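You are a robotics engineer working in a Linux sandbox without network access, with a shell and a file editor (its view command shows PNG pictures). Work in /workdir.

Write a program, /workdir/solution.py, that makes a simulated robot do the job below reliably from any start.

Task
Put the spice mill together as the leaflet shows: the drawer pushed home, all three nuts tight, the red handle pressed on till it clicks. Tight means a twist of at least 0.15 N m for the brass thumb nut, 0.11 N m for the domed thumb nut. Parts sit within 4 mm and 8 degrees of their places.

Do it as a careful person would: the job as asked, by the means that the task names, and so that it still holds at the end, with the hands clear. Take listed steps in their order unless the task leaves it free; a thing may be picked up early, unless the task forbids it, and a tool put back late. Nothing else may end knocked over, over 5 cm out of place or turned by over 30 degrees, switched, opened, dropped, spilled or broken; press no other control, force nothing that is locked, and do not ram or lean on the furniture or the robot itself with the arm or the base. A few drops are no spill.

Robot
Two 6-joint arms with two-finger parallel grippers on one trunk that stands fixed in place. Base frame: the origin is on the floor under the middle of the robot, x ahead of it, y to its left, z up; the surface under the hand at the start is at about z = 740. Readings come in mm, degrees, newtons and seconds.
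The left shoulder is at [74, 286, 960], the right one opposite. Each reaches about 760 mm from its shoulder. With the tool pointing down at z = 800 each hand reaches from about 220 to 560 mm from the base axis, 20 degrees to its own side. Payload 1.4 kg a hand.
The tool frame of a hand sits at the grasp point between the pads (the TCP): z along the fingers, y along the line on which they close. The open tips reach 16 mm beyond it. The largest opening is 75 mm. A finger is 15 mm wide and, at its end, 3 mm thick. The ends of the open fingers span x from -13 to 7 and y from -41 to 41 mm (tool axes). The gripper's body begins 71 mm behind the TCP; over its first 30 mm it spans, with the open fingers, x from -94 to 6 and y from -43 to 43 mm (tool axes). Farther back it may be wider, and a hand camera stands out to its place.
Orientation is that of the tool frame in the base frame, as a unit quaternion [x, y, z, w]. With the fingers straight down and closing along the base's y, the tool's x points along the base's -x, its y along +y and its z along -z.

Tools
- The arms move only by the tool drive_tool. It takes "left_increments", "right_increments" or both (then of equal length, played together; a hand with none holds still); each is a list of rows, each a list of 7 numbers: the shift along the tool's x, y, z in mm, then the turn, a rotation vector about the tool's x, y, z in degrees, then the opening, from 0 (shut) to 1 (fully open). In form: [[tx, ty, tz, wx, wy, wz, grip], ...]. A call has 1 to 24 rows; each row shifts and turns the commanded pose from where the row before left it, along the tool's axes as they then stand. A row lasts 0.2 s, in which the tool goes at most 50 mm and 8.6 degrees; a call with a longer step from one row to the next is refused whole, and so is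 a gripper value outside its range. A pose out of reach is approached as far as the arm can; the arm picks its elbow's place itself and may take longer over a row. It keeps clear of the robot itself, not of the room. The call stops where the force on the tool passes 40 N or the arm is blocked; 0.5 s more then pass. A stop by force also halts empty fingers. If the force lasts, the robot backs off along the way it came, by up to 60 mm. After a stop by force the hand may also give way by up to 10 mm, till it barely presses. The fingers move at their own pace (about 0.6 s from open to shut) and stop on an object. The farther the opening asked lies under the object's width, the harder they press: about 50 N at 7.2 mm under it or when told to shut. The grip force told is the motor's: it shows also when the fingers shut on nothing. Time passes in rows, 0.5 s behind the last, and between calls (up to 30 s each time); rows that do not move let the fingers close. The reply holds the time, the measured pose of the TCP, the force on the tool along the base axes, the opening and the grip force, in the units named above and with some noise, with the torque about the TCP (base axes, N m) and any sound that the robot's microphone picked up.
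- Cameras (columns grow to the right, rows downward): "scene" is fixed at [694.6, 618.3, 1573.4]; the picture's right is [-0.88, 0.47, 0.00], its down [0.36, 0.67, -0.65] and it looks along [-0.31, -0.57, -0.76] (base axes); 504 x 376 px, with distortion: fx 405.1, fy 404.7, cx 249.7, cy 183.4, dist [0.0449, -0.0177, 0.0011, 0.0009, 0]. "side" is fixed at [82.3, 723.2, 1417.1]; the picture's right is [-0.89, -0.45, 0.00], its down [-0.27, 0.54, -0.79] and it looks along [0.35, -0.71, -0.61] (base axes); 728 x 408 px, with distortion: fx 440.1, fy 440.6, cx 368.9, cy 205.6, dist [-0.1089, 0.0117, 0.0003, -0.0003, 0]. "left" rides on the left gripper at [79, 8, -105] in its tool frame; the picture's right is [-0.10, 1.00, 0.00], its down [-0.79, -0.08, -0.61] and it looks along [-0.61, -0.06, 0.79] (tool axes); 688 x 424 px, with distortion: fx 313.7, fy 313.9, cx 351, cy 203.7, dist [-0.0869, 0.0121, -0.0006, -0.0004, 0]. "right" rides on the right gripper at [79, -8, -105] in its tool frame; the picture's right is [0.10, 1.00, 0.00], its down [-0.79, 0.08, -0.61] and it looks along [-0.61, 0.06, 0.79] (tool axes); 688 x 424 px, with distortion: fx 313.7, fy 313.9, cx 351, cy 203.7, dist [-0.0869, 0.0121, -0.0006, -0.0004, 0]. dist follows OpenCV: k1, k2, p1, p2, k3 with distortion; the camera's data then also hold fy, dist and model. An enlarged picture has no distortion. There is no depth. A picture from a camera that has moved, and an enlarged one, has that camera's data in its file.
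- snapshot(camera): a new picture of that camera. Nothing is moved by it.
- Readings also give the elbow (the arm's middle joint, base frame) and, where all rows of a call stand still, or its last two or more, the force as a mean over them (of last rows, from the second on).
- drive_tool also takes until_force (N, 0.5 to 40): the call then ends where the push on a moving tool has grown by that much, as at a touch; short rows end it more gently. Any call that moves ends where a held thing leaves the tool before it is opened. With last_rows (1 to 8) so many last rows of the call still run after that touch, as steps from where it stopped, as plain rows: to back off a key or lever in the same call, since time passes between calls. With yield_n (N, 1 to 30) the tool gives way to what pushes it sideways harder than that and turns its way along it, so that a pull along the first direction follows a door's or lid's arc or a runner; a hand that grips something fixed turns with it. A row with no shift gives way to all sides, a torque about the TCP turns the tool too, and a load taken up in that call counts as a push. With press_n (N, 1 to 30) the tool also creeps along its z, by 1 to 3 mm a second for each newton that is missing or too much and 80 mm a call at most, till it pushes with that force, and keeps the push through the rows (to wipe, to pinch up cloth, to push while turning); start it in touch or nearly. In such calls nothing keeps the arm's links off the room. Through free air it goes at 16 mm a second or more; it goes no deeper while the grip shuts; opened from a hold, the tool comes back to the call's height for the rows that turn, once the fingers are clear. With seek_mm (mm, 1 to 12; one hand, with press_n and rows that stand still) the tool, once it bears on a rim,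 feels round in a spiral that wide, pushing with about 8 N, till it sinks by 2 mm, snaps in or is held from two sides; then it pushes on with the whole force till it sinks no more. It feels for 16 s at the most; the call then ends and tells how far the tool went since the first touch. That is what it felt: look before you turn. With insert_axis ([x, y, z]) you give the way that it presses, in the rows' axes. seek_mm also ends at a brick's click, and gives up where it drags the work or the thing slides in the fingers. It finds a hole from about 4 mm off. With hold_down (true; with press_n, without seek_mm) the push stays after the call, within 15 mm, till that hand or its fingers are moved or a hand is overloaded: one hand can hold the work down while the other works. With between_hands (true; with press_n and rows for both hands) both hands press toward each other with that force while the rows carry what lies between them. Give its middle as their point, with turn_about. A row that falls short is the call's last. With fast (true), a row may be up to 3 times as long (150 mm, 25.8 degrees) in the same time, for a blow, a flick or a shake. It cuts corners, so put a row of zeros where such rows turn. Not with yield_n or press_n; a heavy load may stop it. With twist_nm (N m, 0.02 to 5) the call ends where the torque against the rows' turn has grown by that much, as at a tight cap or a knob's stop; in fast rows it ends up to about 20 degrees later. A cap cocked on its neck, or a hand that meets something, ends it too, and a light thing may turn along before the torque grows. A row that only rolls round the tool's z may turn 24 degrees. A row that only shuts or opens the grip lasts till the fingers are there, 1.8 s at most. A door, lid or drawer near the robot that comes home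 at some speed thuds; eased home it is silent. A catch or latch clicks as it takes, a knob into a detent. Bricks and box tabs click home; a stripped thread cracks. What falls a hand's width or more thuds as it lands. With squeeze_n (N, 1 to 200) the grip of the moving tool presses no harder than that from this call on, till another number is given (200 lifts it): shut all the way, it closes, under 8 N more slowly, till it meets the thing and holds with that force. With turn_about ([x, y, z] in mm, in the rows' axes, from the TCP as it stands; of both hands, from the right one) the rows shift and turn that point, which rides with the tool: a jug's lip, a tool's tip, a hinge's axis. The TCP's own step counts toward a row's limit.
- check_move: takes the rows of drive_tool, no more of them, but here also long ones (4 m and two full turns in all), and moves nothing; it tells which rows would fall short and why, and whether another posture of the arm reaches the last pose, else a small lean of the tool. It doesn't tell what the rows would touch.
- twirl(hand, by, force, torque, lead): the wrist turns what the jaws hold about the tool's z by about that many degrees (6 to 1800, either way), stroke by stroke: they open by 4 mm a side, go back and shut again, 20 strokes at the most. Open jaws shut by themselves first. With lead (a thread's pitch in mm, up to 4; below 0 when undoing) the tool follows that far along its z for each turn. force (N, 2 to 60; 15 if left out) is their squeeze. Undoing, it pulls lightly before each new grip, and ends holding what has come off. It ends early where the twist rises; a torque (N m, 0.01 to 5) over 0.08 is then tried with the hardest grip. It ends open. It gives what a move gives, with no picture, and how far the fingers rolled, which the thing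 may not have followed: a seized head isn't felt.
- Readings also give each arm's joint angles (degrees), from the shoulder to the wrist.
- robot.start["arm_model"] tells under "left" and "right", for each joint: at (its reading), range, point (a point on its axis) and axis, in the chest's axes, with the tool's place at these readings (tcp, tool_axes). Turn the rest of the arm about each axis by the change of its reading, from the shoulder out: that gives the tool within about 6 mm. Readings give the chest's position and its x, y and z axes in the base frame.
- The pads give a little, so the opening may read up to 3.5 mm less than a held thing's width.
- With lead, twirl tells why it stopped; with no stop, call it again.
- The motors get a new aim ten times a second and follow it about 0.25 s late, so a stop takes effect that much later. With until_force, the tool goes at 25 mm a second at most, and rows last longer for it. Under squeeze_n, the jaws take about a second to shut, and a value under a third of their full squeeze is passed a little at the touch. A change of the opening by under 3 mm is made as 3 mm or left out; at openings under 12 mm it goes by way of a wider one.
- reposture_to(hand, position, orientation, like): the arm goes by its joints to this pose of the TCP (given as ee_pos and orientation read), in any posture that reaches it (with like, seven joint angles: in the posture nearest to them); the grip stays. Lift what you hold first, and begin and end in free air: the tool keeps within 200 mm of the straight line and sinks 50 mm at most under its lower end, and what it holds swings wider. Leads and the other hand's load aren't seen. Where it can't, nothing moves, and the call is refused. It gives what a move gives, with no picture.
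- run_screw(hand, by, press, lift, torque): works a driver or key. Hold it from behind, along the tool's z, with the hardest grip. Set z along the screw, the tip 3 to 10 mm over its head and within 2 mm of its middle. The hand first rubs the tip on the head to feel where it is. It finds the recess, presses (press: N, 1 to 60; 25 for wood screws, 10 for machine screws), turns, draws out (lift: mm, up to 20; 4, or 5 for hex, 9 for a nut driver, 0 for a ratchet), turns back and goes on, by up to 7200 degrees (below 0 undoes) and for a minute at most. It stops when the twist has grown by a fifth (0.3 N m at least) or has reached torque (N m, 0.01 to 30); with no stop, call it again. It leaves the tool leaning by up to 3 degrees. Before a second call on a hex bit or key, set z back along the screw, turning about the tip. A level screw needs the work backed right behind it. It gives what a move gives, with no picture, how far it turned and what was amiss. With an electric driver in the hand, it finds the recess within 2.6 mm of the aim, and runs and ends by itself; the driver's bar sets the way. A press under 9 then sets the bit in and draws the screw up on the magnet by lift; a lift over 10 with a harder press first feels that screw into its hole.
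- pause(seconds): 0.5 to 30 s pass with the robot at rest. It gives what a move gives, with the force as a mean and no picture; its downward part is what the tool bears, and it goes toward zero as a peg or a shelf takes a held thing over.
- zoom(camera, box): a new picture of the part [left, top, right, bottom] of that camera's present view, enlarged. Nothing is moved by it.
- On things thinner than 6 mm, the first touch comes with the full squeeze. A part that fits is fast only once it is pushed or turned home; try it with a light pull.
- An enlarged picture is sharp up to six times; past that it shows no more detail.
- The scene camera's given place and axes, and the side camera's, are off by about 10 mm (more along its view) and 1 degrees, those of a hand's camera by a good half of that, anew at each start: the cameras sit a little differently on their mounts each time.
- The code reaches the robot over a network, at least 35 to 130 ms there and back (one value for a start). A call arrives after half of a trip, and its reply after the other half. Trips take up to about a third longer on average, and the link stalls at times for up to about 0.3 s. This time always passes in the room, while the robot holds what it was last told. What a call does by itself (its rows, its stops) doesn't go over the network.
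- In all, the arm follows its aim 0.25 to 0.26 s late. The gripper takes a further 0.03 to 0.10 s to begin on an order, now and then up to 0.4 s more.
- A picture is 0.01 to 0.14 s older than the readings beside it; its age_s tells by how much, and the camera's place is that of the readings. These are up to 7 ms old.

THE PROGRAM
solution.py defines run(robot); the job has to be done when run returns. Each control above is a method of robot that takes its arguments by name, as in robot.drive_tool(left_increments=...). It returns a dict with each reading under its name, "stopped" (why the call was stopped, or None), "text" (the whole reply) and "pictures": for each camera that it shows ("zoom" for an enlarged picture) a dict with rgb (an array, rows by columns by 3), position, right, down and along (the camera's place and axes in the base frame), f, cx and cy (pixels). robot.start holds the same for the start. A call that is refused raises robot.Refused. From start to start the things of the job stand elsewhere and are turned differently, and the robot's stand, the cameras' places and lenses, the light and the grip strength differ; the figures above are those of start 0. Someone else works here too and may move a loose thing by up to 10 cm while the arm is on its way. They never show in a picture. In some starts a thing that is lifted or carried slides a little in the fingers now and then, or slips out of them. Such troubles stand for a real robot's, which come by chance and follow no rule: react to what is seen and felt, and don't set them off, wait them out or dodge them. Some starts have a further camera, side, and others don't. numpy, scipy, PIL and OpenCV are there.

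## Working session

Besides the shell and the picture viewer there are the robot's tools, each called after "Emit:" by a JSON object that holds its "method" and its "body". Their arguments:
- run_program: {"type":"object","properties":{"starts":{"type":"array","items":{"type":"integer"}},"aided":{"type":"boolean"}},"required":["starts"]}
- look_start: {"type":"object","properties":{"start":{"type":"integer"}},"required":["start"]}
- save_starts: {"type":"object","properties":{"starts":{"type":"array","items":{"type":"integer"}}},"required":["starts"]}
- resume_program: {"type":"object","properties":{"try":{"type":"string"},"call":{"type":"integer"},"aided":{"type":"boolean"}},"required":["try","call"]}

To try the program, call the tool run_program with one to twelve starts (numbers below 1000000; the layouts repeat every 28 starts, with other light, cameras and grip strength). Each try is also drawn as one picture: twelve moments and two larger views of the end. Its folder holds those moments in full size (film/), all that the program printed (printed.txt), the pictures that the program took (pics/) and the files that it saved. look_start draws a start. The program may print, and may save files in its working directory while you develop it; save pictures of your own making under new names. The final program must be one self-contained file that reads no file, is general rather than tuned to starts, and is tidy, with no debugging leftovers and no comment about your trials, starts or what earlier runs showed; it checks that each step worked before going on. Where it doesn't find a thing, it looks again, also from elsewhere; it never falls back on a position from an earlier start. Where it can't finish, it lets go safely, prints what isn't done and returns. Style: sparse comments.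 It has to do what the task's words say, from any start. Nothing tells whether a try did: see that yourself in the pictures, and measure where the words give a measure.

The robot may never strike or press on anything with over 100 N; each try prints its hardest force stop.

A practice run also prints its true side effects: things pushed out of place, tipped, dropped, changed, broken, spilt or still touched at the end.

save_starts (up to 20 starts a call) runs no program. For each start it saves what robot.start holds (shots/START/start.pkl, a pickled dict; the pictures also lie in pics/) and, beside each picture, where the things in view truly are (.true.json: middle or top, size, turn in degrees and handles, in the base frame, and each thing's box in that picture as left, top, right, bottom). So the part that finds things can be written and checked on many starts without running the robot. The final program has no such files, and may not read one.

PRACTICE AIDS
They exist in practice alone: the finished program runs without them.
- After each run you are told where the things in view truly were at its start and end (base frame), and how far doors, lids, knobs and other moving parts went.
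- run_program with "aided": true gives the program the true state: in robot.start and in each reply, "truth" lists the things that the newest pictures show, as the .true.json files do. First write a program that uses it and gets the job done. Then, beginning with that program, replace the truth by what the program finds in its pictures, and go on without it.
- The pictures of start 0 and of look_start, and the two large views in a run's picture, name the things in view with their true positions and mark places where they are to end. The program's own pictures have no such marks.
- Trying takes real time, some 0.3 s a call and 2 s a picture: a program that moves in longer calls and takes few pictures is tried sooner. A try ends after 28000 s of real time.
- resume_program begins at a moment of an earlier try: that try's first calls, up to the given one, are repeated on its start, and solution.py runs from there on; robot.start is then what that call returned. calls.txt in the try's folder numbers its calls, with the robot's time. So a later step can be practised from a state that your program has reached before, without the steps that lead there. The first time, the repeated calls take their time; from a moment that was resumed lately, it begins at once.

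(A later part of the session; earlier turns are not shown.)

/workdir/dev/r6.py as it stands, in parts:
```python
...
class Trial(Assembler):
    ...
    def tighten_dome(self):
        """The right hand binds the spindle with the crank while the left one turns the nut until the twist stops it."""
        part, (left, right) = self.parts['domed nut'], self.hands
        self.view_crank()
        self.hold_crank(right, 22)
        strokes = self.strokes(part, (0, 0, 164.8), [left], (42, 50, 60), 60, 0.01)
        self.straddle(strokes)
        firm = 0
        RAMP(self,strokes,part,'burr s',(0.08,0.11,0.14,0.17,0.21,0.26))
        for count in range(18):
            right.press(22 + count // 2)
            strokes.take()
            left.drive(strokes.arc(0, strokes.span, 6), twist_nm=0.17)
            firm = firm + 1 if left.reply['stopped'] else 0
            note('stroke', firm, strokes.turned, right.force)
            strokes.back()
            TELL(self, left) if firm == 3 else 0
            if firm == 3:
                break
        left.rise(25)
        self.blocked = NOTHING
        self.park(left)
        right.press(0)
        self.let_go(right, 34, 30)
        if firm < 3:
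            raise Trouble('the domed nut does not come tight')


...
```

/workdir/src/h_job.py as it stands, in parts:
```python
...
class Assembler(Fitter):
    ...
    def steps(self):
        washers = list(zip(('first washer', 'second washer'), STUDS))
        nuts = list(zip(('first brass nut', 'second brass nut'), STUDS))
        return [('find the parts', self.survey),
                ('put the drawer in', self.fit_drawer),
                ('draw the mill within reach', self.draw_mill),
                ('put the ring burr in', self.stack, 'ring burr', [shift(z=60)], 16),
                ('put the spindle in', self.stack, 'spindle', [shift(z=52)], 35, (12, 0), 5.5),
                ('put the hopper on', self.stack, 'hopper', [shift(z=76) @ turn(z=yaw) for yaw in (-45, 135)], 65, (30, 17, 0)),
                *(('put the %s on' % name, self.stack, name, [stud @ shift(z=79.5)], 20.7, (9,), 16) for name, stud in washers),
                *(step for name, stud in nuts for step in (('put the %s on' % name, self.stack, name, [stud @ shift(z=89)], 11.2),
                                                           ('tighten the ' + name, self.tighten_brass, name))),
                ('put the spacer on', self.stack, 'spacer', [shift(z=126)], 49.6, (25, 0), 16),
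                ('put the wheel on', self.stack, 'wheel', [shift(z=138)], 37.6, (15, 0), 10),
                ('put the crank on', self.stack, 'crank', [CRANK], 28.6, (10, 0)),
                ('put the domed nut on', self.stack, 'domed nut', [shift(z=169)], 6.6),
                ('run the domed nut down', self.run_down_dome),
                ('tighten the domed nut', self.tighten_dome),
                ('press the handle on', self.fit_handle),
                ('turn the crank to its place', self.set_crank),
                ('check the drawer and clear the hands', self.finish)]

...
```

```bash
cd /workdir; for d in runs/040_start*; do echo == $d; grep -h "RAMP" $d/out.txt | sed -e 's/np.float64//g' | cut -c1-140 | awk '{printf "%s | ", $0} END{print ""}' | sed -e 's/RAMP//g; s/first brass nut/B1/g; s/second brass nut/B2/g; s/domed nut/D/g' | cut -c1-1500; done | head -16
```

```text
== runs/040_start117
[393 756s]  B1 0 (53.0, -88.0) | [397 760s]  B1 0.12 (54.0, -88.0) [(1, 1)]  | [401 765s]  B1 0.16 (54.0, -88.0) [(1, 8)]  | [405 770s]  B1 0.2 (53.0, -88.0) [(1, 10)]  | [412 782s]  B1 0.25 (50.0, -88.0) [(0, 13), (1, 13)]  | [422 798s]  B1 0.3 (48.0, -88.0) [(0, 14), (0, 14), (0, 14)]  | [561 1072s]  B2 0 (8.0, -88.0) | [565 1076s]  B2 0.12 (7.0, -88.0) [(1, 1)]  | [569 1080s]  B2 0.16 (6.0, -88.0) [(1, 2)]  | [573 1084s]  B2 0.2 (4.0, -88.0) [(1, 3)]  | [577 1089s]  B2 0.25 (1.0, -88.0) [(1, 5)]  | [584 1099s]  B2 0.3 (-8.0, -89.0) [(0, 14), (1, 1)]  | [588 1104s]  B2 0.38 (-10.0, -89.0) [(1, 4)]  | [595 1116s]  B2 0.46 (-15.0, -89.0) [(0, 13), (1, 10)]  | [782 1491s]  D 0 (-27.0, -178.0) | [786 1495s]  D 0.08 (-29.0, -178.0) [(1, 2)]  | [790 1501s]  D 0.11 (-32.0, 176.0) [(1, 13)]  | [800 1519s]  D 0.14 (-36.0, 139.0) [(0, 14), (0, 14), (0, 14)]  | [810 1536s]  D 0.17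 (-35.0, 94.0) [(0, 14), (0, 14), (0, 14)]  | [820 1554s]  D 0.21 (-35.0, 51.0) [(0, 14), (0, 14), (0, 14)]  | [830 1569s]  D 0.26 (-36.0, 5.0) [(0, 14), (0, 14), (0, 14)]  | 
== runs/040_start118
[328 624s]  B1 0 (60.0, -90.0) | [332 628s]  B1 0.12 (59.0, -89.0) [(1, 1)]  | [336 632s]  B1 0.16 (58.0, -89.0) [(1, 0)]  | [340 636s]  B1 0.2 (58.0, -89.0) [(1, 1)]  | [344 641s]  B1 0.25 (58.0, -89.0) [(1, 1)]  | [348 645s]  B1 0.3 (58.0, -89.0) [(1, 1)]  | [449 860s]  B2 0 (-40.0, -90.0) | [453 864s]  B2 0.12 (-41.0, -89.0) [(1, 1)]  | [457 868s]  B2 0.16 (-41.0, -89.0) [(1, 0)]  | [461 873s]  B2 0.2 (-42.0, -89.0) [(1, 1)]  | [465 877s]  B2 0.25 (-42.0, -89.0) [(1, 1)]  | [469 881s]  B2 0.3 (-42.0, -89.0) [(1, 2)]  | [473 886s]  B2 0.38 (-44.0, -89.0) [(1, 4)]  | [477 892s]  B2 0.46 (-51.0, -89.0) [(1, 11)]  | [656 1258s]  D 0 (-126.0, -151.0) | [660 1262s]  D 0.08 (-127.0, -151.0) [(1, 1)]  | [664 1267s]  D 0.11 (-129.0, -151.0) [(1, 2)]  | [668 1272s]  D 0.14 (-133.0, -152.0) [(1, 7)]  | [678 1290s]  D 0.17 (-135.0, 169.0) [(0, 14), (0, 15), (0, 14)]  | [688 1307s]  D 0.21 (-135.0, 124.0) [(0, 15), (0, 14), (0, 15)]  | [698 1322s]  D 0.26 (-135.0, 83.0) [(0, 14), (0, 15), (0, 14)]  | 
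== runs/040_start120
[393 762s]  B1 0 (176.0, -94.0) | [397 766s]  B1 0.12 (176.0, -94.0) [(1, 1)]  | [401 770s]  B1 0.16 (176.0, -94.0) [(1, 0)]  | [405 774s]  B1 0.2 (176.0, -94.0) [(1, 1)]  | [409 778s]  B1 0.25 (176.0, -94.0) [(1, 1)]  | [413 783s]  B1 0.3 (176.0, -94.0) [(1, 3)]  | [535 1028s]  B2 0 (-161.0, -94.0) | [539 1033s]  B2 0.12 (-163.0, -94.0) [(1, 2)]  | [543 1037s]  B2 0.16 (-164.0, -94.0) [(1, 2)]  | [547 1042s]  B2 0.2 (-166.0, -94.0) [(1, 4)]  | [551 1047s]  B2 0.25 (-171.0, -94.0) [(1, 9)]  | [561 1064s]  B2 0.3 (-175.0, -94.0) [(0, 13), (0, 13), (0, 13)]  | [571 1079s]  B2 0.38 (-176.0, -94.0) [(0, 13), (0, 14), (0, 14)]  | [581 1095s]  B2 0.46 (-177.0, -94.0) [(0, 14), (0, 14), (0, 14)]  | [792 1499s]  D 0 (143.0, 176.0) | [796 1503s]  D 0.08 (141.0, 176.0) [(1, 1)]  | [800 1507s]  D 0.11 (139.0, 175.0) [(1, 4)]  | [804 1512s]  D 0.14 (134.0, 173.0) [(1, 11)]  | [814 1530s]  D 0.17 (135.0, 135.0) [(0, 14), (0, 14), (0, 14)]  | [824 1547s]  D 0.21 (134.0, 90.0) [(0, 14), (0, 14), (0, 14)]  | [834 1562s]  D 0.26 (135.0, 46.0) [(0, 14), (0, 14), (0, 14)]  | 
== runs/040_start122
[428 846s]  B1 0 (35.0, -91.0) | [432 850s]  B1 0.12 (33.0, -91.0) [(1, 0)]  | [436 854s]  B1 0.16 (33.0, -91.0) [(1, 0)]  | [440 858s]  B1 0.2 (31.0, -91.0) [(1, 0)]  | [444 863s]  B1 0.25 (30.0, -91.0) [(1, 0)]  | [448 867s]  B1 0.3 (28.0, -91.0) [(1, 1)]  | [557 1093s]  B2 0 (-73.0, -91.0) | [561 1097s]  B2 0.12 (-73.0, -92.0) [(1, 1)]  | [565 1101s]  B2 0.16 (-74.0, -92.0) [(1, 1)]  | [569 1106s]  B2 0.2 (-74.0, -92.0) [(1, 1)]  | [573 1111s]  B2 0.25 (-77.0, -92.0) [(1, 4)]  | [577 1117s]  B2 0.3 (-79.0, -92.0) [(1, 8)]  | [587 1134s]  B2 0.38 (-84.0, -92.0) [(0, 12), (0, 13), (0, 13)]  | [597 1150s]  B2 0.46 (-85.0, -92.0) [(0, 13), (0, 13), (0, 13)]  | [778 1518s]  D 0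 (68.0, -152.0) | [782 1522s]  D 0.08 (66.0, -152.0) [(1, 1)]  | [786 1526s]  D 0.11 (63.0, -152.0) [(1, 4)]  | [790 1532s]  D 0.14 (61.0, -154.0) [(1, 6)]  | [800 1549s]  D 0.17 (60.0, 166.0) [(0, 14), (0, 14), (0, 14)]  | [810 1566s]  D 0.21 (60.0, 121.0) [(0, 14), (0, 14), (0, 15)]  | [820 1582s]  D 0.26 (60.0, 79.0) [(0, 15), (0, 14), (0, 14)]  | 
== runs/040_start123
[361 689s]  B1 0 (15.0, -90.0) | [365 693s]  B1 0.12 (16.0, -90.0) [(1, 0)]  | [369 697s]  B1 0.16 (17.0, -90.0) [(1, 1)]  | [373 702s]  B1 0.2 (18.0, -90.0) [(1, 7)]  | [377 708s]  B1 0.25 (15.0, -90.0) [(1, 11)]  | [387 724s]  B1 0.3 (11.0, -90.0) [(0, 13), (0, 13), (0, 13)]  | [490 936s]  B2 0 (113.0, -91.0) | [494 940s]  B2 0.12 (112.0, -91.0) [(1, 0)]  | [498 944s]  B2 0.16 (112.0, -91.0) [(1, 0)]  | [502 948s]  B2 0.2 (111.0, -91.0) [(1, 1)]  | [506 952s]  B2 0.25 (110.0, -91.0) [(1, 0)]  | [510 957s]  B2 0.3 (110.0, -91.0) [(1, 1)]  | [514 962s]  B2 0.38 (107.0, -91.0) [(1, 6)]  | [518 968s]  B2 0.46 (103.0, -91.0) [(1, 9)]  | [699 1339s]  D 0 (162.0, -121.0) | [703 1343s]  D 0.08 (161.0, -121.0) [(1, 1)]  | [707 1348s]  D 0.11 (158.0, -122.0) [(1, 4)]  | [711 1352s]  D 0.14 (157.0, -123.0) [(1, 4)]  | [721 1370s]  D 0.17 (155.0, -163.0) [(0, 14), (0, 14), (0, 14)]  | [731 1386s]  D 0.21 (155.0, 155.0) [(0, 14), (0, 14), (0, 14)]  | [741 1402s]  D 0.26 (154.0, 115.0) [(0, 14), (0, 15), (0, 14)]  | 
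== runs/040_start124
[369 688s]  B1 0 (-3.0, -90.0) | [373 692s]  B1 0.12 (-2.0, -90.0) [(1, 0)]  | [377 696s]  B1 0.16 (-1.0, -90.0) [(1, 0)]  | [381 700s]  B1 0.2 (-1.0, -90.0) [(1, 1)]  | [385 704s]  B1 0.25 (-1.0, -90.0) [(1, 1)]  | [389 709s]  B1 0.3 (-4.0, -90.0) [(1, 8)]  | [495 926s]  B2 0 (-64.0, -91.0) | [499 929s]  B2 0.12 (-65.0, -91.0) [(1, 0)]  | [503 933s]  B2 0.16 (-66.0, -91.0) [(1, 1)]  | [507 937s]  B2 0.2 (-68.0, -91.0) [(1, 1)]  | [511 941s]  B2 0.25 (-68.0, -91.0) [(1, 0)]  | [515 945s]  B2 0.3 (-69.0, -91.0) [(1, 1)]  | [519 950s]  B2 0.38 (-71.0, -91.0) [(1, 2)]  | [523 956s]  B2 0.46 (-78.0, -92.0) [(1, 11)]  | [721 1346s]  D 0 (159.0, 178.0) | [725 1350s]  D 0.08 (156.0, 178.0) [(1, 3)]  | [735 1365s]  D 0.11 (149.0, 160.0) [(0, 15), (0, 14), (1, 2)]  | [745 1382s]  D 0.14 (149.0, 118.0) [(0, 15), (0, 14), (0, 15)]  | [755 1399s]  D 0.17 (149.0, 77.0) [(0, 15), (0, 15), (0, 15)]  | [765 1416s]  D 0.21 (149.0, 33.0) [(0, 15), (0, 15), (0, 15)]  | [775 1430s]  D 0.26 (149.0, -8.0) [(0, 15), (0, 15), (0, 15)]  | 
== runs/040_start125
[378 707s]  B1 0 (61.0, -95.0) | [382 711s]  B1 0.12 (61.0, -95.0) [(1, 0)]  | [386 715s]  B1 0.16 (61.0, -95.0) [(1, 1)]  | [390 718s]  B1 0.2 (61.0, -95.0) [(1, 0)]  | [394 722s]  B1 0.25 (61.0, -95.0) [(1, 1)]  | [398 727s]  B1 0.3 (60.0, -95.0) [(1, 2)]  | [492 929s]  B2 0 (-154.0, -95.0) | [496 933s]  B2 0.12 (-153.0, -95.0) [(1, 1)]  | [500 937s]  B2 0.16 (-153.0, -95.0) [(1, 0)]  | [504 941s]  B2 0.2 (-152.0, -95.0) [(1, 1)]  | [508 945s]  B2 0.25 (-153.0, -95.0) [(1, 1)]  | [512 949s]  B2 0.3 (-154.0, -94.0) [(1, 2)]  | [516 955s]  B2 0.38 (-161.0, -95.0) [(1, 12)]  | [526 971s]  B2 0.46 (-163.0, -95.0) [(0, 13), (0, 13), (0, 13)]  | [703 1331s]  D 0 (18.0, -172.0) | [707 1334s]  D 0.08 (18.0, -175.0) [(1, 2)]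  | [717 1351s]  D 0.11 (14.0, 147.0) [(0, 14), (0, 14), (0, 14)]  | [727 1369s]  D 0.14 (13.0, 104.0) [(0, 14), (0, 14), (0, 14)]  | [737 1386s]  D 0.17 (13.0, 59.0) [(0, 14), (0, 14), (0, 14)]  | [747 1402s]  D 0.21 (13.0, 15.0) [(0, 14), (0, 14), (0, 14)]  | [757 1417s]  D 0.26 (13.0, -31.0) [(0, 14), (0, 14), (0, 14)]  | 
== runs/040_start126
[455 893s]  B1 0 (85.0, -91.0) | [459 897s]  B1 0.12 (86.0, -91.0) [(1, 1)]  | [463 902s]  B1 0.16 (86.0, -91.0) [(1, 7)]  | [467 907s]  B1 0.2 (85.0, -91.0) [(1, 8)]  | [471 913s]  B1 0.25 (82.0, -91.0) [(1, 12)]  | [481 929s]  B1 0.3 (78.0, -91.0) [(0, 13), (0, 14), (0, 14)]  | [578 1136s]  B2 0 (-65.0, -91.0) | [582 1140s]  B2 0.12 (-66.0, -91.0) [(1, 0)]  | [586 1144s]  B2 0.16 (-67.0, -91.0) [(1, 0)]  | [590 1148s]  B2 0.2 (-69.0, -91.0) [(1, 1)]  | [594 1152s]  B2 0.25 (-70.0, -91.0) [(1, 1)]  | [598 1157s]  B2 0.3 (-71.0, -91.0) [(1, 1)]  | [602 1161s]  B2 0.38 (-72.0, -91.0) [(1, 2)]  | [606 1167s]  B2 0.46 (-77.0, -94.0) [(1, 9)]  | [794 1552s]  D 0 (-116.0, -154.0) | [798 1556s]  D 0.08 (-117.0, -154.0) [(1, 2)]  | [802 1561s]  D 0.11 (-120.0, -156.0) [(1, 6)]  | [812 1578s]  D 0.14 (-124.0, 171.0) [(0, 14), (0, 15), (0, 14)]  | [822 1595s]  D 0.17 (-125.0, 131.0) [(0, 14), (0, 15), (0, 14)]  | [832 1613s]  D 0.21 (-125.0, 88.0) [(0, 15), (0, 15), (0, 15)]  | [842 1629s]  D 0.26 (-124.0, 44.0) [(0, 15), (0, 15), (0, 15)]  | 
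```

```bash
cd /workdir; cat src/f_find.py src/f_sight.py
```

```text
# ---------------------------------------------------------------- finding things

SURE = 0.6


def tint(rgb):
    logs = np.log(rgb + 5)
    return np.stack([logs[..., 1], logs[..., 0] - logs[..., 1], logs[..., 2] - logs[..., 1]], axis=-1)


def likeness(tints, colour):
    """How well (0 to 1) tints go with a colour."""
    allowed = np.r_[0.6, 0.12 + 0.22 * np.abs(colour[1:])] * (1.4 if colour == STEEL else 1)
    return 1 / (1 + (((tints - colour) / allowed) ** 2).sum(-1) ** 2)


class Chart:
    """The table as from straight above, put together from several views: its tints and how busy it looks."""

    CELL = 2.5

    def __init__(self, views):
        x, y = np.mgrid[120:800:self.CELL, -880:680:self.CELL]
        self.places = np.dstack([x, y, np.full_like(x, TABLE + 14)])
        merits = np.zeros((len(views), *x.shape), np.float32)
        for merit, view in zip(merits, views):
            uv = view.project(self.places)
            merit += unit(view.pose[:3, 3] - self.places)[..., 2] * view.inside(uv) * view.sample(view.clear(4), uv)
        best = np.argsort(merits, axis=0)[:-4:-1].astype(np.uint8)
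        merits = np.take_along_axis(merits, best, 0)
        best, layers = np.where(merits > 0.3, best, best[:1]), np.zeros((*best.shape, 4), np.float32)
        for k, view in enumerate(views):
            power = view.gradient(0)[..., 2]
            layer = np.dstack([tint(view.level(0)), cv2.GaussianBlur(power / (power + 0.03), (0, 0), 2)])
            np.copyto(layers, view.sample(layer, view.project(self.places)), where=(best == k)[..., None])
        self.seen = merits[0] > 0.3
        self.tints, self.busy = np.median(layers[..., :3], axis=0), np.median(layers[..., 3], axis=0) * self.seen

    def blur(self, image, size):
        return cv2.GaussianBlur(image.astype(np.float32), (0, 0), size / self.CELL)

    def mean(self, image, side):
        return cv2.blur(image.astype(np.float32), (int(side / self.CELL),) * 2)

    def peaks(self, image, apart, count):
        """The places where the image is highest."""
        image, found = image.copy(), []
        while len(found) < count and image.max() > 0:
            found.append(self.places.reshape(-1, 3)[image.argmax()])
            image[np.linalg.norm(self.places - found[-1], axis=2) < apart] = 0
        return found


def score(found):
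    return found[0]


def facing(views, point, count):
    """The views that show a point best, the best one last."""
    def merit(view):
        eye = view.pose[:3, 3]
        shows = view.inside(view.project(point), 12) and not hidden(eye, point[None], view.blocks)[0]
        return shows * view.f[0] * (eye - point)[2] / norm(eye - point) ** 2

    return [view for view in sorted(views, key=merit)[-count:] if merit(view) > 0]


def glance(shape, views, pose, reach, others):
    """Shifts a shape over the table to where the views show its edges best. Returns how well, and the pose."""
    ticks = np.linspace(-reach, reach, 11)
    shifts = np.array([(x, y, 0) for x in ticks for y in ticks])
    total, count = np.zeros(len(shifts)), 1e-6
    for view in views:
        size = view.f[0] / norm(view.pose[:3, 3] - pose[:3, 3])
        level = int(np.clip(np.log2(size * reach / 10 + 1e-3) + 0.5, 0, 3))
        edges = Edges(view, shape, pose, others, size * np.ptp(shape.points, axis=0).max() / 14, 60)
        if len(edges.P) > 8:
            uv = view.project(apply(pose, edges.P) + shifts[:, None]) / 2 ** level
            total += edge_strength(view.sample(view.gradient(level), uv), edges.normal).sum(1)
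            count += len(edges.P)
    return total.max() / count, moved(pose, shifts[total.argmax()])


def skyward(eye, P, mesh):
    """How far (0 to 1) a mirror turns the ways from the eye to some points away from the table."""
    corners = mesh[0][mesh[1]] - eye
    corners = corners[np.linalg.det(corners) < -1e-3]
    shares = (P - eye) @ np.linalg.inv(corners).transpose(2, 1, 0)
    nearness = shares.sum(0) * (shares.min(0) >= 0)
    rays, normals = unit(P - eye), unit(np.cross(corners[:, 1] - corners[:, 0], corners[:, 2] - corners[:, 0]))[nearness.argmax(1)]
    return nearness.any(1) * np.clip(0.95 + 0.9 * (rays[:, 2] - 2 * (rays * normals).sum(1) * normals[:, 2]), 0, 1)


def gleam(shape, views, pose, reach, others):
    """Like glance, for a polished shape whose edges hardly show: it goes by the room and the lamps that are mirrored in it."""
    ticks, step = np.linspace(-reach, reach, 9), np.ptp(shape.points, axis=0).max() / 12.5
    shifts = np.array([(x, y, 0) for x in ticks for y in ticks])
    grid = step * np.array([(x, y) for x in range(-9, 10) for y in range(-9, 10) if x * x + y * y < 85])
    total, count = np.zeros(len(shifts)), 1e-6
    for view in views:
        eye, P = view.pose[:3, 3], apply(pose, (shape.points.min(0) + shape.points.max(0)) / 2) + grid @ view.pose[:3, :2].T
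        P = P[~hidden(eye, P, view.blocks + others)]
        sky = skyward(eye, P, shape.at(pose))
        if 25 < sky.sum() < 0.6 * len(P):
            level = int(np.clip(np.log2(view.f[0] * step / norm(eye - P[0])), 0, 3))
            tints = tint(view.sample(view.level(level), view.project(P + shifts[:, None]) / 2 ** level))
            blue = tints[..., 0] + tints[..., 2]
            lamp = tints[np.arange(len(shifts)), (blue * (sky > 0.5)).argmax(1)]
            glint = np.clip((lamp[:, 0] + lamp[:, 2] - np.percentile(blue, 75, axis=1)) / 0.6, 0, 1) / (1 + ((lamp[:, 1:] / 0.25) ** 2).sum(1) ** 2)
            tints, sky = tints - tints.mean(1, keepdims=True), unit(sky - sky.mean())
            weights = np.linalg.solve(tints.transpose(0, 2, 1) @ tints + 0.03 * np.eye(3), (sky @ tints)[..., None])
            total += glint * ((tints @ weights)[..., 0] @ sky)
            count += 1
    return total.max() / count, moved(pose, shifts[total.argmax()])


class Finder(Bench):
    """Finds the boards and the parts in pictures."""

    def near(self, point, *but):
        """Meshes that may hide something at a point."""
        meshes = [part.mesh for part in self.placed(*but)] + self.holders
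        meshes = [mesh for mesh in meshes if np.linalg.norm(mesh[0] - point, axis=1).min() < 110]
        return meshes + [hand.part.shape.at(hand.pose @ hand.load) for hand in self.hands if hand.part and hand.part not in but]

    def rested(self, part, pose):
        """The pose, let down onto the table or a board."""
        P = apply(pose, np.r_[part.shape.points, part.cloud])
        return moved(pose, UP * (self.floor(P) - P[:, 2]).max())

    def tipped(self, part, pose):
        """The pose of a part that has tipped over a board's edge, in a list that is empty if there is no edge."""
        middle, size = apply(pose, part.box.mean(0)), np.ptp(part.box, axis=0).max()
        ring = np.array([direction(a) for a in range(0, 360, 10)])
        slope = (self.floor(middle + (size / 2 + 5) * ring) - TABLE) @ ring
        for tilt in np.arange(590 / size, 36 if norm(slope) > 1 else 0, 2):
            T = self.rested(part, frame(middle, rot(np.cross(unit(slope), UP) * tilt)) @ frame(-middle) @ pose)
            if apply(T, part.shape.points)[:, 2].min() < TABLE + 1:
                return [T]
        return []

    def adjust(self, part, views, pose, spread, yaw=8.0):
        """Fits a loose part near a pose. Returns how well it shows, and the pose."""
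        middle, upright = apply(pose, part.box.mean(0)), abs(pose[2, 2]) > 0.7
        askew = abs(wrap(angle(pose[:3, 2], UP), 90)) > 3 or part.name == 'spindle' and not upright
        others = self.near(middle, part)
        for reach in (1.6 * spread, 2) if part.polished else ():
            (bright, pose), spread = gleam(part.shape, views, pose, reach, others), 1
        spread = (spread, spread, *((2.5, 6, 6) if askew else (1, 0.7, 0.7)), 0.1 if part.spin and upright else yaw)
        seen, motion = refit([part.shape.at(pose)], views, frame(middle), spread, others)
        colour, exposed = self.coloured(part, views, motion @ pose, others)
        if part.polished:
            seen = (bright + seen) / 2 if pose[2, 2] < -0.7 else bright * (0.35 + 0.7 * seen)
        else:
            seen *= 0.5 + 0.5 * colour
        return seen * min(exposed / 0.55, 1), motion @ pose

    def coloured(self, part, views, pose, others):
        """How well the views show the part's colour at a pose, and what share of the part is open to the best two."""
        P = apply(pose, part.cloud[::len(part.cloud) // 60 + 1] * 0.8 + part.box.mean(0) * 0.2)
        tints = [view.sample(view.level(0), view.project(P)[None])[0, ~hidden(view.pose[:3, 3], P, view.blocks + others)] for view in views]
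        exposed = np.mean(sorted(map(len, tints))[-2:]) / len(P)
        return likeness(np.median(tint(np.vstack(tints)), axis=0), part.colour) if exposed else 0.0, exposed

    def postures(self, part, at):
        """The ways in which a part may rest at a place."""
        centred = frame(-part.box.mean(0))
        poses = [standing(at, yaw) @ centred for yaw in ((0,) if part.spin else range(-45, 46 if part is self.body else 315, 15))]
        if part.spin:
            poses += [lying(part, at, yaw) for yaw in range(0, 180 if part.flips else 360, 30) if part.height > 10]
            if part.sag:
                poses += [frame(at) @ turn(y=180) @ centred, *(lying(part, at, yaw, part.sag) for yaw in range(0, 360, 30))]
            if part.polished and part.fell:
                poses += [standing(at, yaw) @ turn(y=159) @ centred for yaw in range(0, 360, 45)]
        return [self.rested(part, pose) for pose in poses]

    def identify(self, part, views, at, reach):
        """The way of resting near a place that fits the views best: how well, and the pose."""
        others = self.near(at, part)
        found = [(gleam if part.polished else glance)(part.shape, views[-3:], pose, reach, others) for pose in self.postures(part, at)]
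        poses = [self.rested(part, pose) for _, pose in found[:part.spin] + sorted(found[part.spin:], key=score)[-2:]]
        poses += [T for pose in (poses[0], poses[-1]) for T in self.tipped(part, pose)]
        return self.either_way(part, views, max((self.adjust(part, views, pose, max(reach / 4, 3), 10) for pose in poses), key=score))

    def either_way(self, part, views, found):
        """A lying part fits fairly well the wrong way round too. Returns the better of the two fits."""
        if part.spin and not part.flips and abs(found[1][2, 2]) < 0.7 and found[0] > 0.2:
            other = self.adjust(part, views, part.reversed(found[1]), 3)
            note('either way', part.name, found[0], other[0])
            return max(found, other, key=score)
        return found

    def find_boards(self, views, chart):
        shape = Shape(block((-150, 150), (-150, 150), (-10, 0), 20))
        boards, busy = [], np.minimum(chart.busy, 0.4)
        outline = chart.mean(busy, 324) * 324 ** 2 - chart.mean(busy, 276) * 276 ** 2
        for colour in (GREEN, CREAM):
            cover = chart.mean(likeness(chart.tints, colour) * chart.seen, 300) * (outline / 28800 - chart.mean(busy, 276))
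            cover *= np.linalg.norm(chart.places - boards[0][:3, 3] - (0, 590, 0), axis=2) < 110 if boards else chart.places[..., 1] < -100
            found = []
            for at in chart.peaks(cover, 35, 5):
                seeing = facing(views, at, 6)
                pose = max((glance(shape, seeing, standing(at - 4 * UP, yaw), 30, []) for yaw in range(-12, 13, 3)), key=score)[1]
                found += [fit(shape, seeing, pose, (6, 6, 0.3, 0.1, 0.1, 2))[::-1]] if seeing else []
            seen, pose = max(found, key=score, default=(0, None))
            note('board', seen, np.array([f[0] for f in found]))
            if seen < 0.3:
                raise Trouble('a parts board was not found')
            boards.append(level(pose, TABLE + 10))
        self.set_boards(*boards)

    def open_table(self, chart, *but):
        """Mask of the places on the table where no part or holder is known to be."""
        x, y = (chart.places - self.centre)[..., :2].transpose(2, 0, 1)
        things = np.vstack([self.fixed, *(apply(part.pose, part.cloud) for part in self.placed(*but))])
        free = cKDTree(things[things[:, 2] > TABLE + 11, :2]).query(chart.places[..., :2], distance_upper_bound=8)[0] > 7
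        return free & chart.seen & (x > -225) & (x < np.where(abs(y) < 225, 165, 300)) & (abs(y) < 720)

    def cluttered(self, chart, free):
        """Mask of the wide, busy patches that are no parts."""
        busy = (chart.busy > 0.12) & free
        wide, dense = chart.mean(busy, 120) > 0.7, (chart.mean(busy, 25) > 0.6) & (self.floor(chart.places) == TABLE)
        patches = cv2.connectedComponents(dense.astype(np.uint8))[1]
        return (chart.mean(wide, 130) > 0) & np.isin(patches, patches[wide & dense])

    def overlaps(self, part, pose):
        middle = apply(pose, part.box.mean(0))
        return any(norm((other.middle - middle)[:2]) < np.ptp(other.box, axis=0).min() / 2 + 6 for other in self.placed(part))

    def hints(self, part, views, chart):
        """Places where a part may be: first those that stand out most in its colour, then those that show most of its shape."""
        size, free = np.sort(np.ptp(part.box, axis=0))[1:].prod() ** 0.5 / 2, self.open_table(chart, part)
        like = likeness(chart.tints, part.colour) * free
        like = np.maximum(chart.blur(like, size * 0.6) - 0.5 * chart.blur(like, size * 2.5), 0) + 0.1 * (part.colour == STEEL)
        busy = np.maximum(chart.blur(chart.busy * free, size * 0.8) - 0.7 * chart.blur(chart.busy * free, size * 2.5), 0) + 0.05
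        x, y = (chart.places - self.centre)[..., :2].transpose(2, 0, 1)
        unlikely = self.cluttered(chart, free) | (x < -195) | (abs(y) > 620)
        peaks = chart.peaks(like * busy * free * np.where(unlikely, 0.3, 1), size + 8, (60 if part.spin else 8) * min(1 + self.tours, 3))
        yield from ((at, max(8, 0.6 * size)) for at in peaks[:3])
        scan = gleam if part.polished else glance
        looks = [scan(part.shape, facing(views, at, 3), self.postures(part, at)[0], max(10, 0.6 * size), []) for at in peaks[3:]]
        for _, pose in sorted(looks, key=score)[:-7:-1]:
            yield apply(pose, part.box.mean(0)), max(8, 0.6 * size)

    def candidates(self, part, views, chart, enough=SURE):
        """Likely poses of a part with how well each fits, the best first. A good enough fit in its holder ends the search."""
        def weighed(seen, pose):
            doubted = any(other is part and norm(apply(pose, part.box.mean(0)) - place) < 12 for other, place in self.doubted)
            return 0 if self.overlaps(part, pose) else min(seen, 0.25) if doubted else seen, pose

        found = [(0, None)] + [weighed(*self.adjust(part, seeing, pose, 3, 3)) for pose in self.homes(part)
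                               if (seeing := facing(views, apply(pose, part.box.mean(0)), 4))]
        for at, reach in self.hints(part, views, chart) if max(found, key=score)[0] < enough else ():
            if seeing := facing(views, at, 4):
                found.append(weighed(*self.identify(part, seeing, at, reach)))
            if found[-1][0] > SURE:
                break
        return sorted((f for f in found if f[0] > 0.22), key=score, reverse=True)

    def find_all(self, views):
        """Finds the boards and the parts, the plainest first. Returns the parts that are in doubt, with their likely poses."""
        chart, doubtful = Chart(views), {}
        self.find_boards(views, chart)
        for part in self.parts.values():
            found = self.candidates(part, views, chart, 0.4)
            seen, part.pose = found[0] if found else (0, None)
            note('found', part.name, seen, part.pose is not None and (part.middle, round(part.pose[2, 2], 2)), np.array([f[0] for f in found]))
            if seen < 0.5:
                doubtful[part] = found
        clutter = chart.places[::2, ::2][self.cluttered(chart, self.open_table(chart))[::2, ::2]] + 6 * UP
        self.clutter = clutter[[all(norm((P - part.middle)[:2]) > part.radius + 25 for part in self.placed()) for P in clutter]]
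        return doubtful


# ---------------------------------------------------------------- looking

SURVEY = ((250, -560, 930, -25, 0), (410, -540, 925, -75, 0), (430, -420, 925, 45, 0), (250, -340, 925, 10, -8), (380, -300, 945, 0, 15),
          (430, -230, 925, -65, 0), (330, -260, 905, 105, 0), (420, -110, 925, 75, 0), (250, -130, 930, 25, 0), (330, -30, 935, -20, 0))
CERTAIN = 0.38
FINGER_ENDS = ((0, -48, -25), (0, 48, -25), (0, -40, 16), (0, 40, 16))


class Lookout(Finder):
    """Keeps the poses of the parts up to date."""

    def visit(self, hand, tool):
        """Takes a hand to a pose for a picture. Tells whether it got there."""
        self.use(hand)
        try:
            self.travel(hand, tool)
        except OutOfReach:
            return False
        return True

    def tour(self, hand, raised=0):
        """Takes a hand's camera over its half of the table, picture by picture."""
        side, cloud = hand.kin.sign, self.cloud()
        for x, y, z, yaw, lean in SURVEY:
            y = y if side > 0 else -y - 50 * (y < -400) - 50 * (y < -500)
            angles = hand.reach(pointing((x, y, z), side * yaw, lean))
            for angles in hand.ascent(angles, 1050):
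                tool = hand.pose_at(angles)
                if tool[2, 3] > max(z + raised - 1, self.safe_height()) and self.gap(tool, cloud, 0, 75) > 20:
                    if self.visit(hand, tool):
                        yield hand.look()
                    break

    def survey(self):
        """Looks over the table, calibrates the arms on the pictures and finds everything in them."""
        views, mounted = [], []
        for hand in self.hands[::-1]:
            hand.fingers(75)
            for count, view in enumerate(self.tour(hand)):
                views.append(view)
                if count > 2 and hand not in mounted and find_mount(hand, hand.look(apply(hand.pose, FINGER_ENDS))):
                    mounted.append(hand)
        if len(mounted) < 2:
            raise Trouble('a hand camera does not show its fingers')
        calibrate(self.hands, [view.hand.locate(view) for view in views])
        dump(self, 'calibrated')
        for part, candidates in self.find_all(views).items():
            self.confirm(part, candidates)
        for part in self.parts.values():
            if part.pose is None:
                self.search(part)

    def vantages(self, points, distance, *but):
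        """Free hands and their poses for a clear view of some points, the best first and each from another side."""
        point, points = points.mean(0), points[::len(points) // 60 + 1]
        cloud, meshes, lowest, found = self.cloud(), self.near(point, *but) + [SHELF], self.safe_height(), []
        for hand, yaw, lean, far in itertools.product(self.hands, range(0, 360, 30), (0, 18, 34), (1, 1.3, 1.7, 2.2)):
            tool = pointing(point, yaw, lean)
            tool = moved(tool, point - apply(tool @ hand.camera, unit((0, -0.3, 1)) * distance * far))
            if hand.part is None and tool[2, 3] > lowest and hand.slack(tool) > 4:
                shows = 1 - hidden((tool @ hand.camera)[:3, 3], points, meshes).mean()
                found.append((far + lean / 100 + norm(tool[:3, 3] - hand.pose[:3, 3]) / 1000 - 1.5 * np.log(shows + 0.01), yaw, hand, tool))
        taken = []
        for _, yaw, hand, tool in sorted(found, key=score):
            if all(abs(wrap(yaw - other)) > 45 for other in taken) and self.gap(tool, cloud, 0, 75) > 15:
                taken.append(yaw)
                yield hand, tool

    def views_of(self, points, count, distance, *but, pad=None):
        """Pictures of some points from several sides, enlarged round them if a margin is given."""
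        visited = (hand for hand, tool in self.vantages(points, distance, *but) if self.visit(hand, tool))
        views = [hand.look(points, pad) if pad else hand.look() for hand in itertools.islice(visited, count)]
        if not views:
            raise Trouble('a place is out of the cameras\' sight')
        return views

    def examine(self, part, views, reach):
        """How well enlarged pictures show a loose part at or near its pose, and its pose in them."""
        found = [self.either_way(part, views, self.adjust(part, views, part.pose, 5))]
        if found[0][0] < 0.5:
            found.append(self.identify(part, views, part.middle, reach))
        seen, pose = max(found, key=score)
        note('examine', part.name, np.array([f[0] for f in found]), apply(pose, part.box.mean(0)), apply(pose, part.box.mean(0)) - part.middle, pose[2, 2])
        DEBUG(views[-1], [(part.shape, pose)], 'examine %s %.2f' % (part.name, seen))
        return seen, pose

    def rival(self, part, views, pose):
        """How well any other part of about the same size fits at a part's supposed place."""
        kept, part.pose = part.pose, None
        rivals = {other.radius: other for other in self.parts.values() if other.seat is None and 0 < abs(other.radius - part.radius) < 6}
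        seen = [self.identify(other, views, apply(pose, part.box.mean(0)), 8)[0] for other in rivals.values() if other.spin and other.height > 5]
        note('rivals', part.name, np.array(seen))
        part.pose = kept
        return max(seen, default=0)

    def confirm(self, part, candidates):
        """Takes a close look at the likely places of a part until one is certain. Tells whether the part was found."""
        found = [(0.24, None)]
        for _, part.pose in candidates[:4]:
            if not self.overlaps(part, part.pose):
                views = self.views_of(apply(part.pose, part.cloud), 2, 170 + part.radius, part, pad=18)
                seen, pose = self.examine(part, views, 10)
                if not 0.24 < seen < 0.5 or self.rival(part, views, pose) < max(seen + 0.12, 0.5):
                    found.append((seen, pose))
                if found[-1][0] > CERTAIN:
                    break
                self.doubted.append((part, part.middle))
        part.pose = max(found, key=score)[1]
        if part is self.body and part.pose is not None:
            self.set_mill(level(part.pose, TABLE))
        return part.pose is not None

    def search(self, part):
        """Looks for a part round the place where it was last seen, and then all over the table. Tells whether it was found."""
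        if part.last is not None:
            views = self.views_of(np.array([np.r_[part.last[:2], TABLE + 20] + 60 * direction(a) for a in AROUND]), 4, 290)
            chart = Chart(views)
            chart.seen &= np.linalg.norm((chart.places - part.last)[..., :2], axis=2) < 220
            part.last = None
            if self.confirm(part, self.candidates(part, views, chart)):
                return True
        self.tours += 1
        views = [view for hand in self.hands if hand.part is None for view in self.tour(hand, self.tours % 2 * 24)]
        return self.confirm(part, self.candidates(part, views, Chart(views)))

    def find(self, part):
        if part.pose is None and not self.search(part):
            raise Trouble('the %s is nowhere to be seen' % part.name)

    def inspect(self, hand, part):
        """Looks at a loose part from where the hand is and corrects its pose."""
        seen, pose = self.examine(part, [hand.look(part.corners(part.pose), 16)], 12)
        if seen < (0.27 if abs(abs(pose[2, 2]) - abs(part.pose[2, 2])) < 0.5 else CERTAIN):
            self.lose(part, part.middle)
            raise Trouble('the %s is not where it was' % part.name)
        part.pose = pose

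    def sight_mill(self, view, spread=4.0, but=None):
        """Corrects the mill's pose from a picture."""
        mill, found = [part for part in self.mill() if part is not but], []
        self.set_mill(level(self.body.pose @ shift(z=75), TABLE))
        for size in (spread, 10.0):
            found.append(refit([part.mesh for part in mill], [view], self.body.pose @ shift(z=75), (size, size, 0.8, 0.3, 0.3, size * 0.7),
                               self.near(self.body.middle, *mill), 3 * (size > 2)))
            if found[0][0] > 0.45:
                break
        seen, motion = max(found, key=score)
        note('mill', np.array([f[0] for f in found]), (motion @ self.body.pose)[:3, 3] - self.body.pose[:3, 3], rotvec(motion))
        DEBUG(view, [(Shape(*[p.mesh for p in mill]), motion)], 'mill %.2f' % seen) if seen < 0.45 else 0
        if seen < 0.3:
            self.lose(self.body, self.body.middle)
            raise Trouble('the mill is not where it was')
        self.set_mill(motion @ self.body.pose)

    def sight_load(self, hand, view, spread=1.0):
        """Corrects the held part's pose in the fingers from a picture."""
        part, found = hand.part, []
        for size in (spread, 3.5):
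            found.append(refit([part.shape.at(view.tool @ hand.load)], [view], view.tool @ shift(z=11),
                               (1.5 * size, 0.4, 1.5 * size, 0.8, 3 * size, 0.8 if part.spin else 2),
                               self.near(view.tool[:3, 3], part), 3 * (size > 0.6)))
            if found[0][0] > 0.5:
                break
        seen, motion = max(found, key=score)
        note('load', part.name, np.array([f[0] for f in found]), (lambda c: (c[:3, 3], rotvec(c)))(inv(view.tool @ shift(z=11)) @ motion @ view.tool @ shift(z=11)))
        if seen > 0.25:
            hand.load = inv(view.tool) @ motion @ view.tool @ hand.load

    def sight_on_mill(self, part, views, seat, spread):
        """How well a part shows near a place on the mill, and its pose there."""
        pose = self.body.pose @ seat
        seen, motion = refit([part.shape.at(pose)], views, self.body.pose @ frame(seat[:3, 3]), spread, self.near(pose[:3, 3], part))
        note('on mill', part.name, seen, (inv(self.body.pose) @ motion @ pose)[:3, 3], rotvec(motion))
        DEBUG(views[-1], [(part.shape, motion @ pose)], 'on mill %s %.2f' % (part.name, seen))
        return seen, inv(self.body.pose) @ motion @ pose

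    def measure(self, part, seat, way, hand=None):
        """Looks how far a part stands off its seat on the way by which it goes there. Infinite if it is not on that way."""
        spread, seen, found = (*(0.7 + 2.3 * np.abs(unit(way))), 1.5, 1.5, 2), 0, seat
        if hand:
            view = hand.look(part.corners(self.body.pose @ seat), 30)
            self.sight_mill(view, but=part)
            seen, found = self.sight_on_mill(part, [view], seat, spread)
        if seen < 0.4 or norm((found - seat)[:3, 3]) > 2.2:
            views = self.views_of(apply(self.body.pose @ seat, part.cloud), 2, 180 + part.radius / 2, part, pad=40)
            self.sight_mill(views[-1], but=part)
            seats = [frame(share * way) @ seat for share in np.linspace(0, 1, int(norm(way) / 9) + 2)]
            seen, found = max((self.sight_on_mill(part, views, guess, spread) for guess in seats), key=score)
        return (found - seat)[:3, 3] @ unit(way) if seen > (0.4 if part.spin else 0.28) else np.inf

    def sight_crank(self, views, yaws, spread=4.0):
        """Finds which way the crank points and how far it droops. Tells whether it shows near one of the yaws."""
        crank, handle = self.parts['crank'], self.parts['handle']
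        self.sight_mill(views[-1], but=crank)
        found, others = [], self.near(crank.middle, crank, handle)
        for yaw in yaws:
            pose = self.body.pose @ turn(z=yaw) @ crank.seat
            seen, motion = refit([crank.shape.at(pose)], views, pose @ shift(z=5), (0.5, 0.5, 0.7, 1, 2.5, spread), others, 2)
            found.append((seen - abs(yaw) / 2000, inv(self.body.pose) @ motion @ pose))
        seen, seat = max(found, key=score)
        note('crank', seen, heading(seat[:3, 0]), seat[:3, 3], 'droop', np.degrees(-seat[2, 0]), len(found))
        DEBUG(views[-1], [(crank.shape, self.body.pose @ seat)], 'crank %.2f' % seen)
        if seen < (0.45 if len(views) == 1 else 0.33):
            return False
        if handle.seat is not None:
            handle.seat = seat @ inv(crank.seat) @ handle.seat
        crank.seat = seat
        self.set_mill(self.body.pose)
        return True

    def view_crank(self, hand=None):
        """Checks the crank from where a hand is. Without a hand it looks from good places, if need be all round the spindle."""
        crank = self.parts['crank']
        points = apply(crank.pose, crank.cloud)
        if hand:
            self.sight_crank([hand.look(points, 50)], (0,), 2)
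        elif not self.sight_crank(self.views_of(points, 1, 200, crank, pad=60), (0, -10, 10)):
            circle = apply(self.body.pose, [90 * direction(a) + 150 * UP for a in AROUND])
            if not self.sight_crank(self.views_of(circle, 2, 260, crank, pad=25), range(-180, 180, 10)):
                raise Trouble('the crank does not show on the mill')
```

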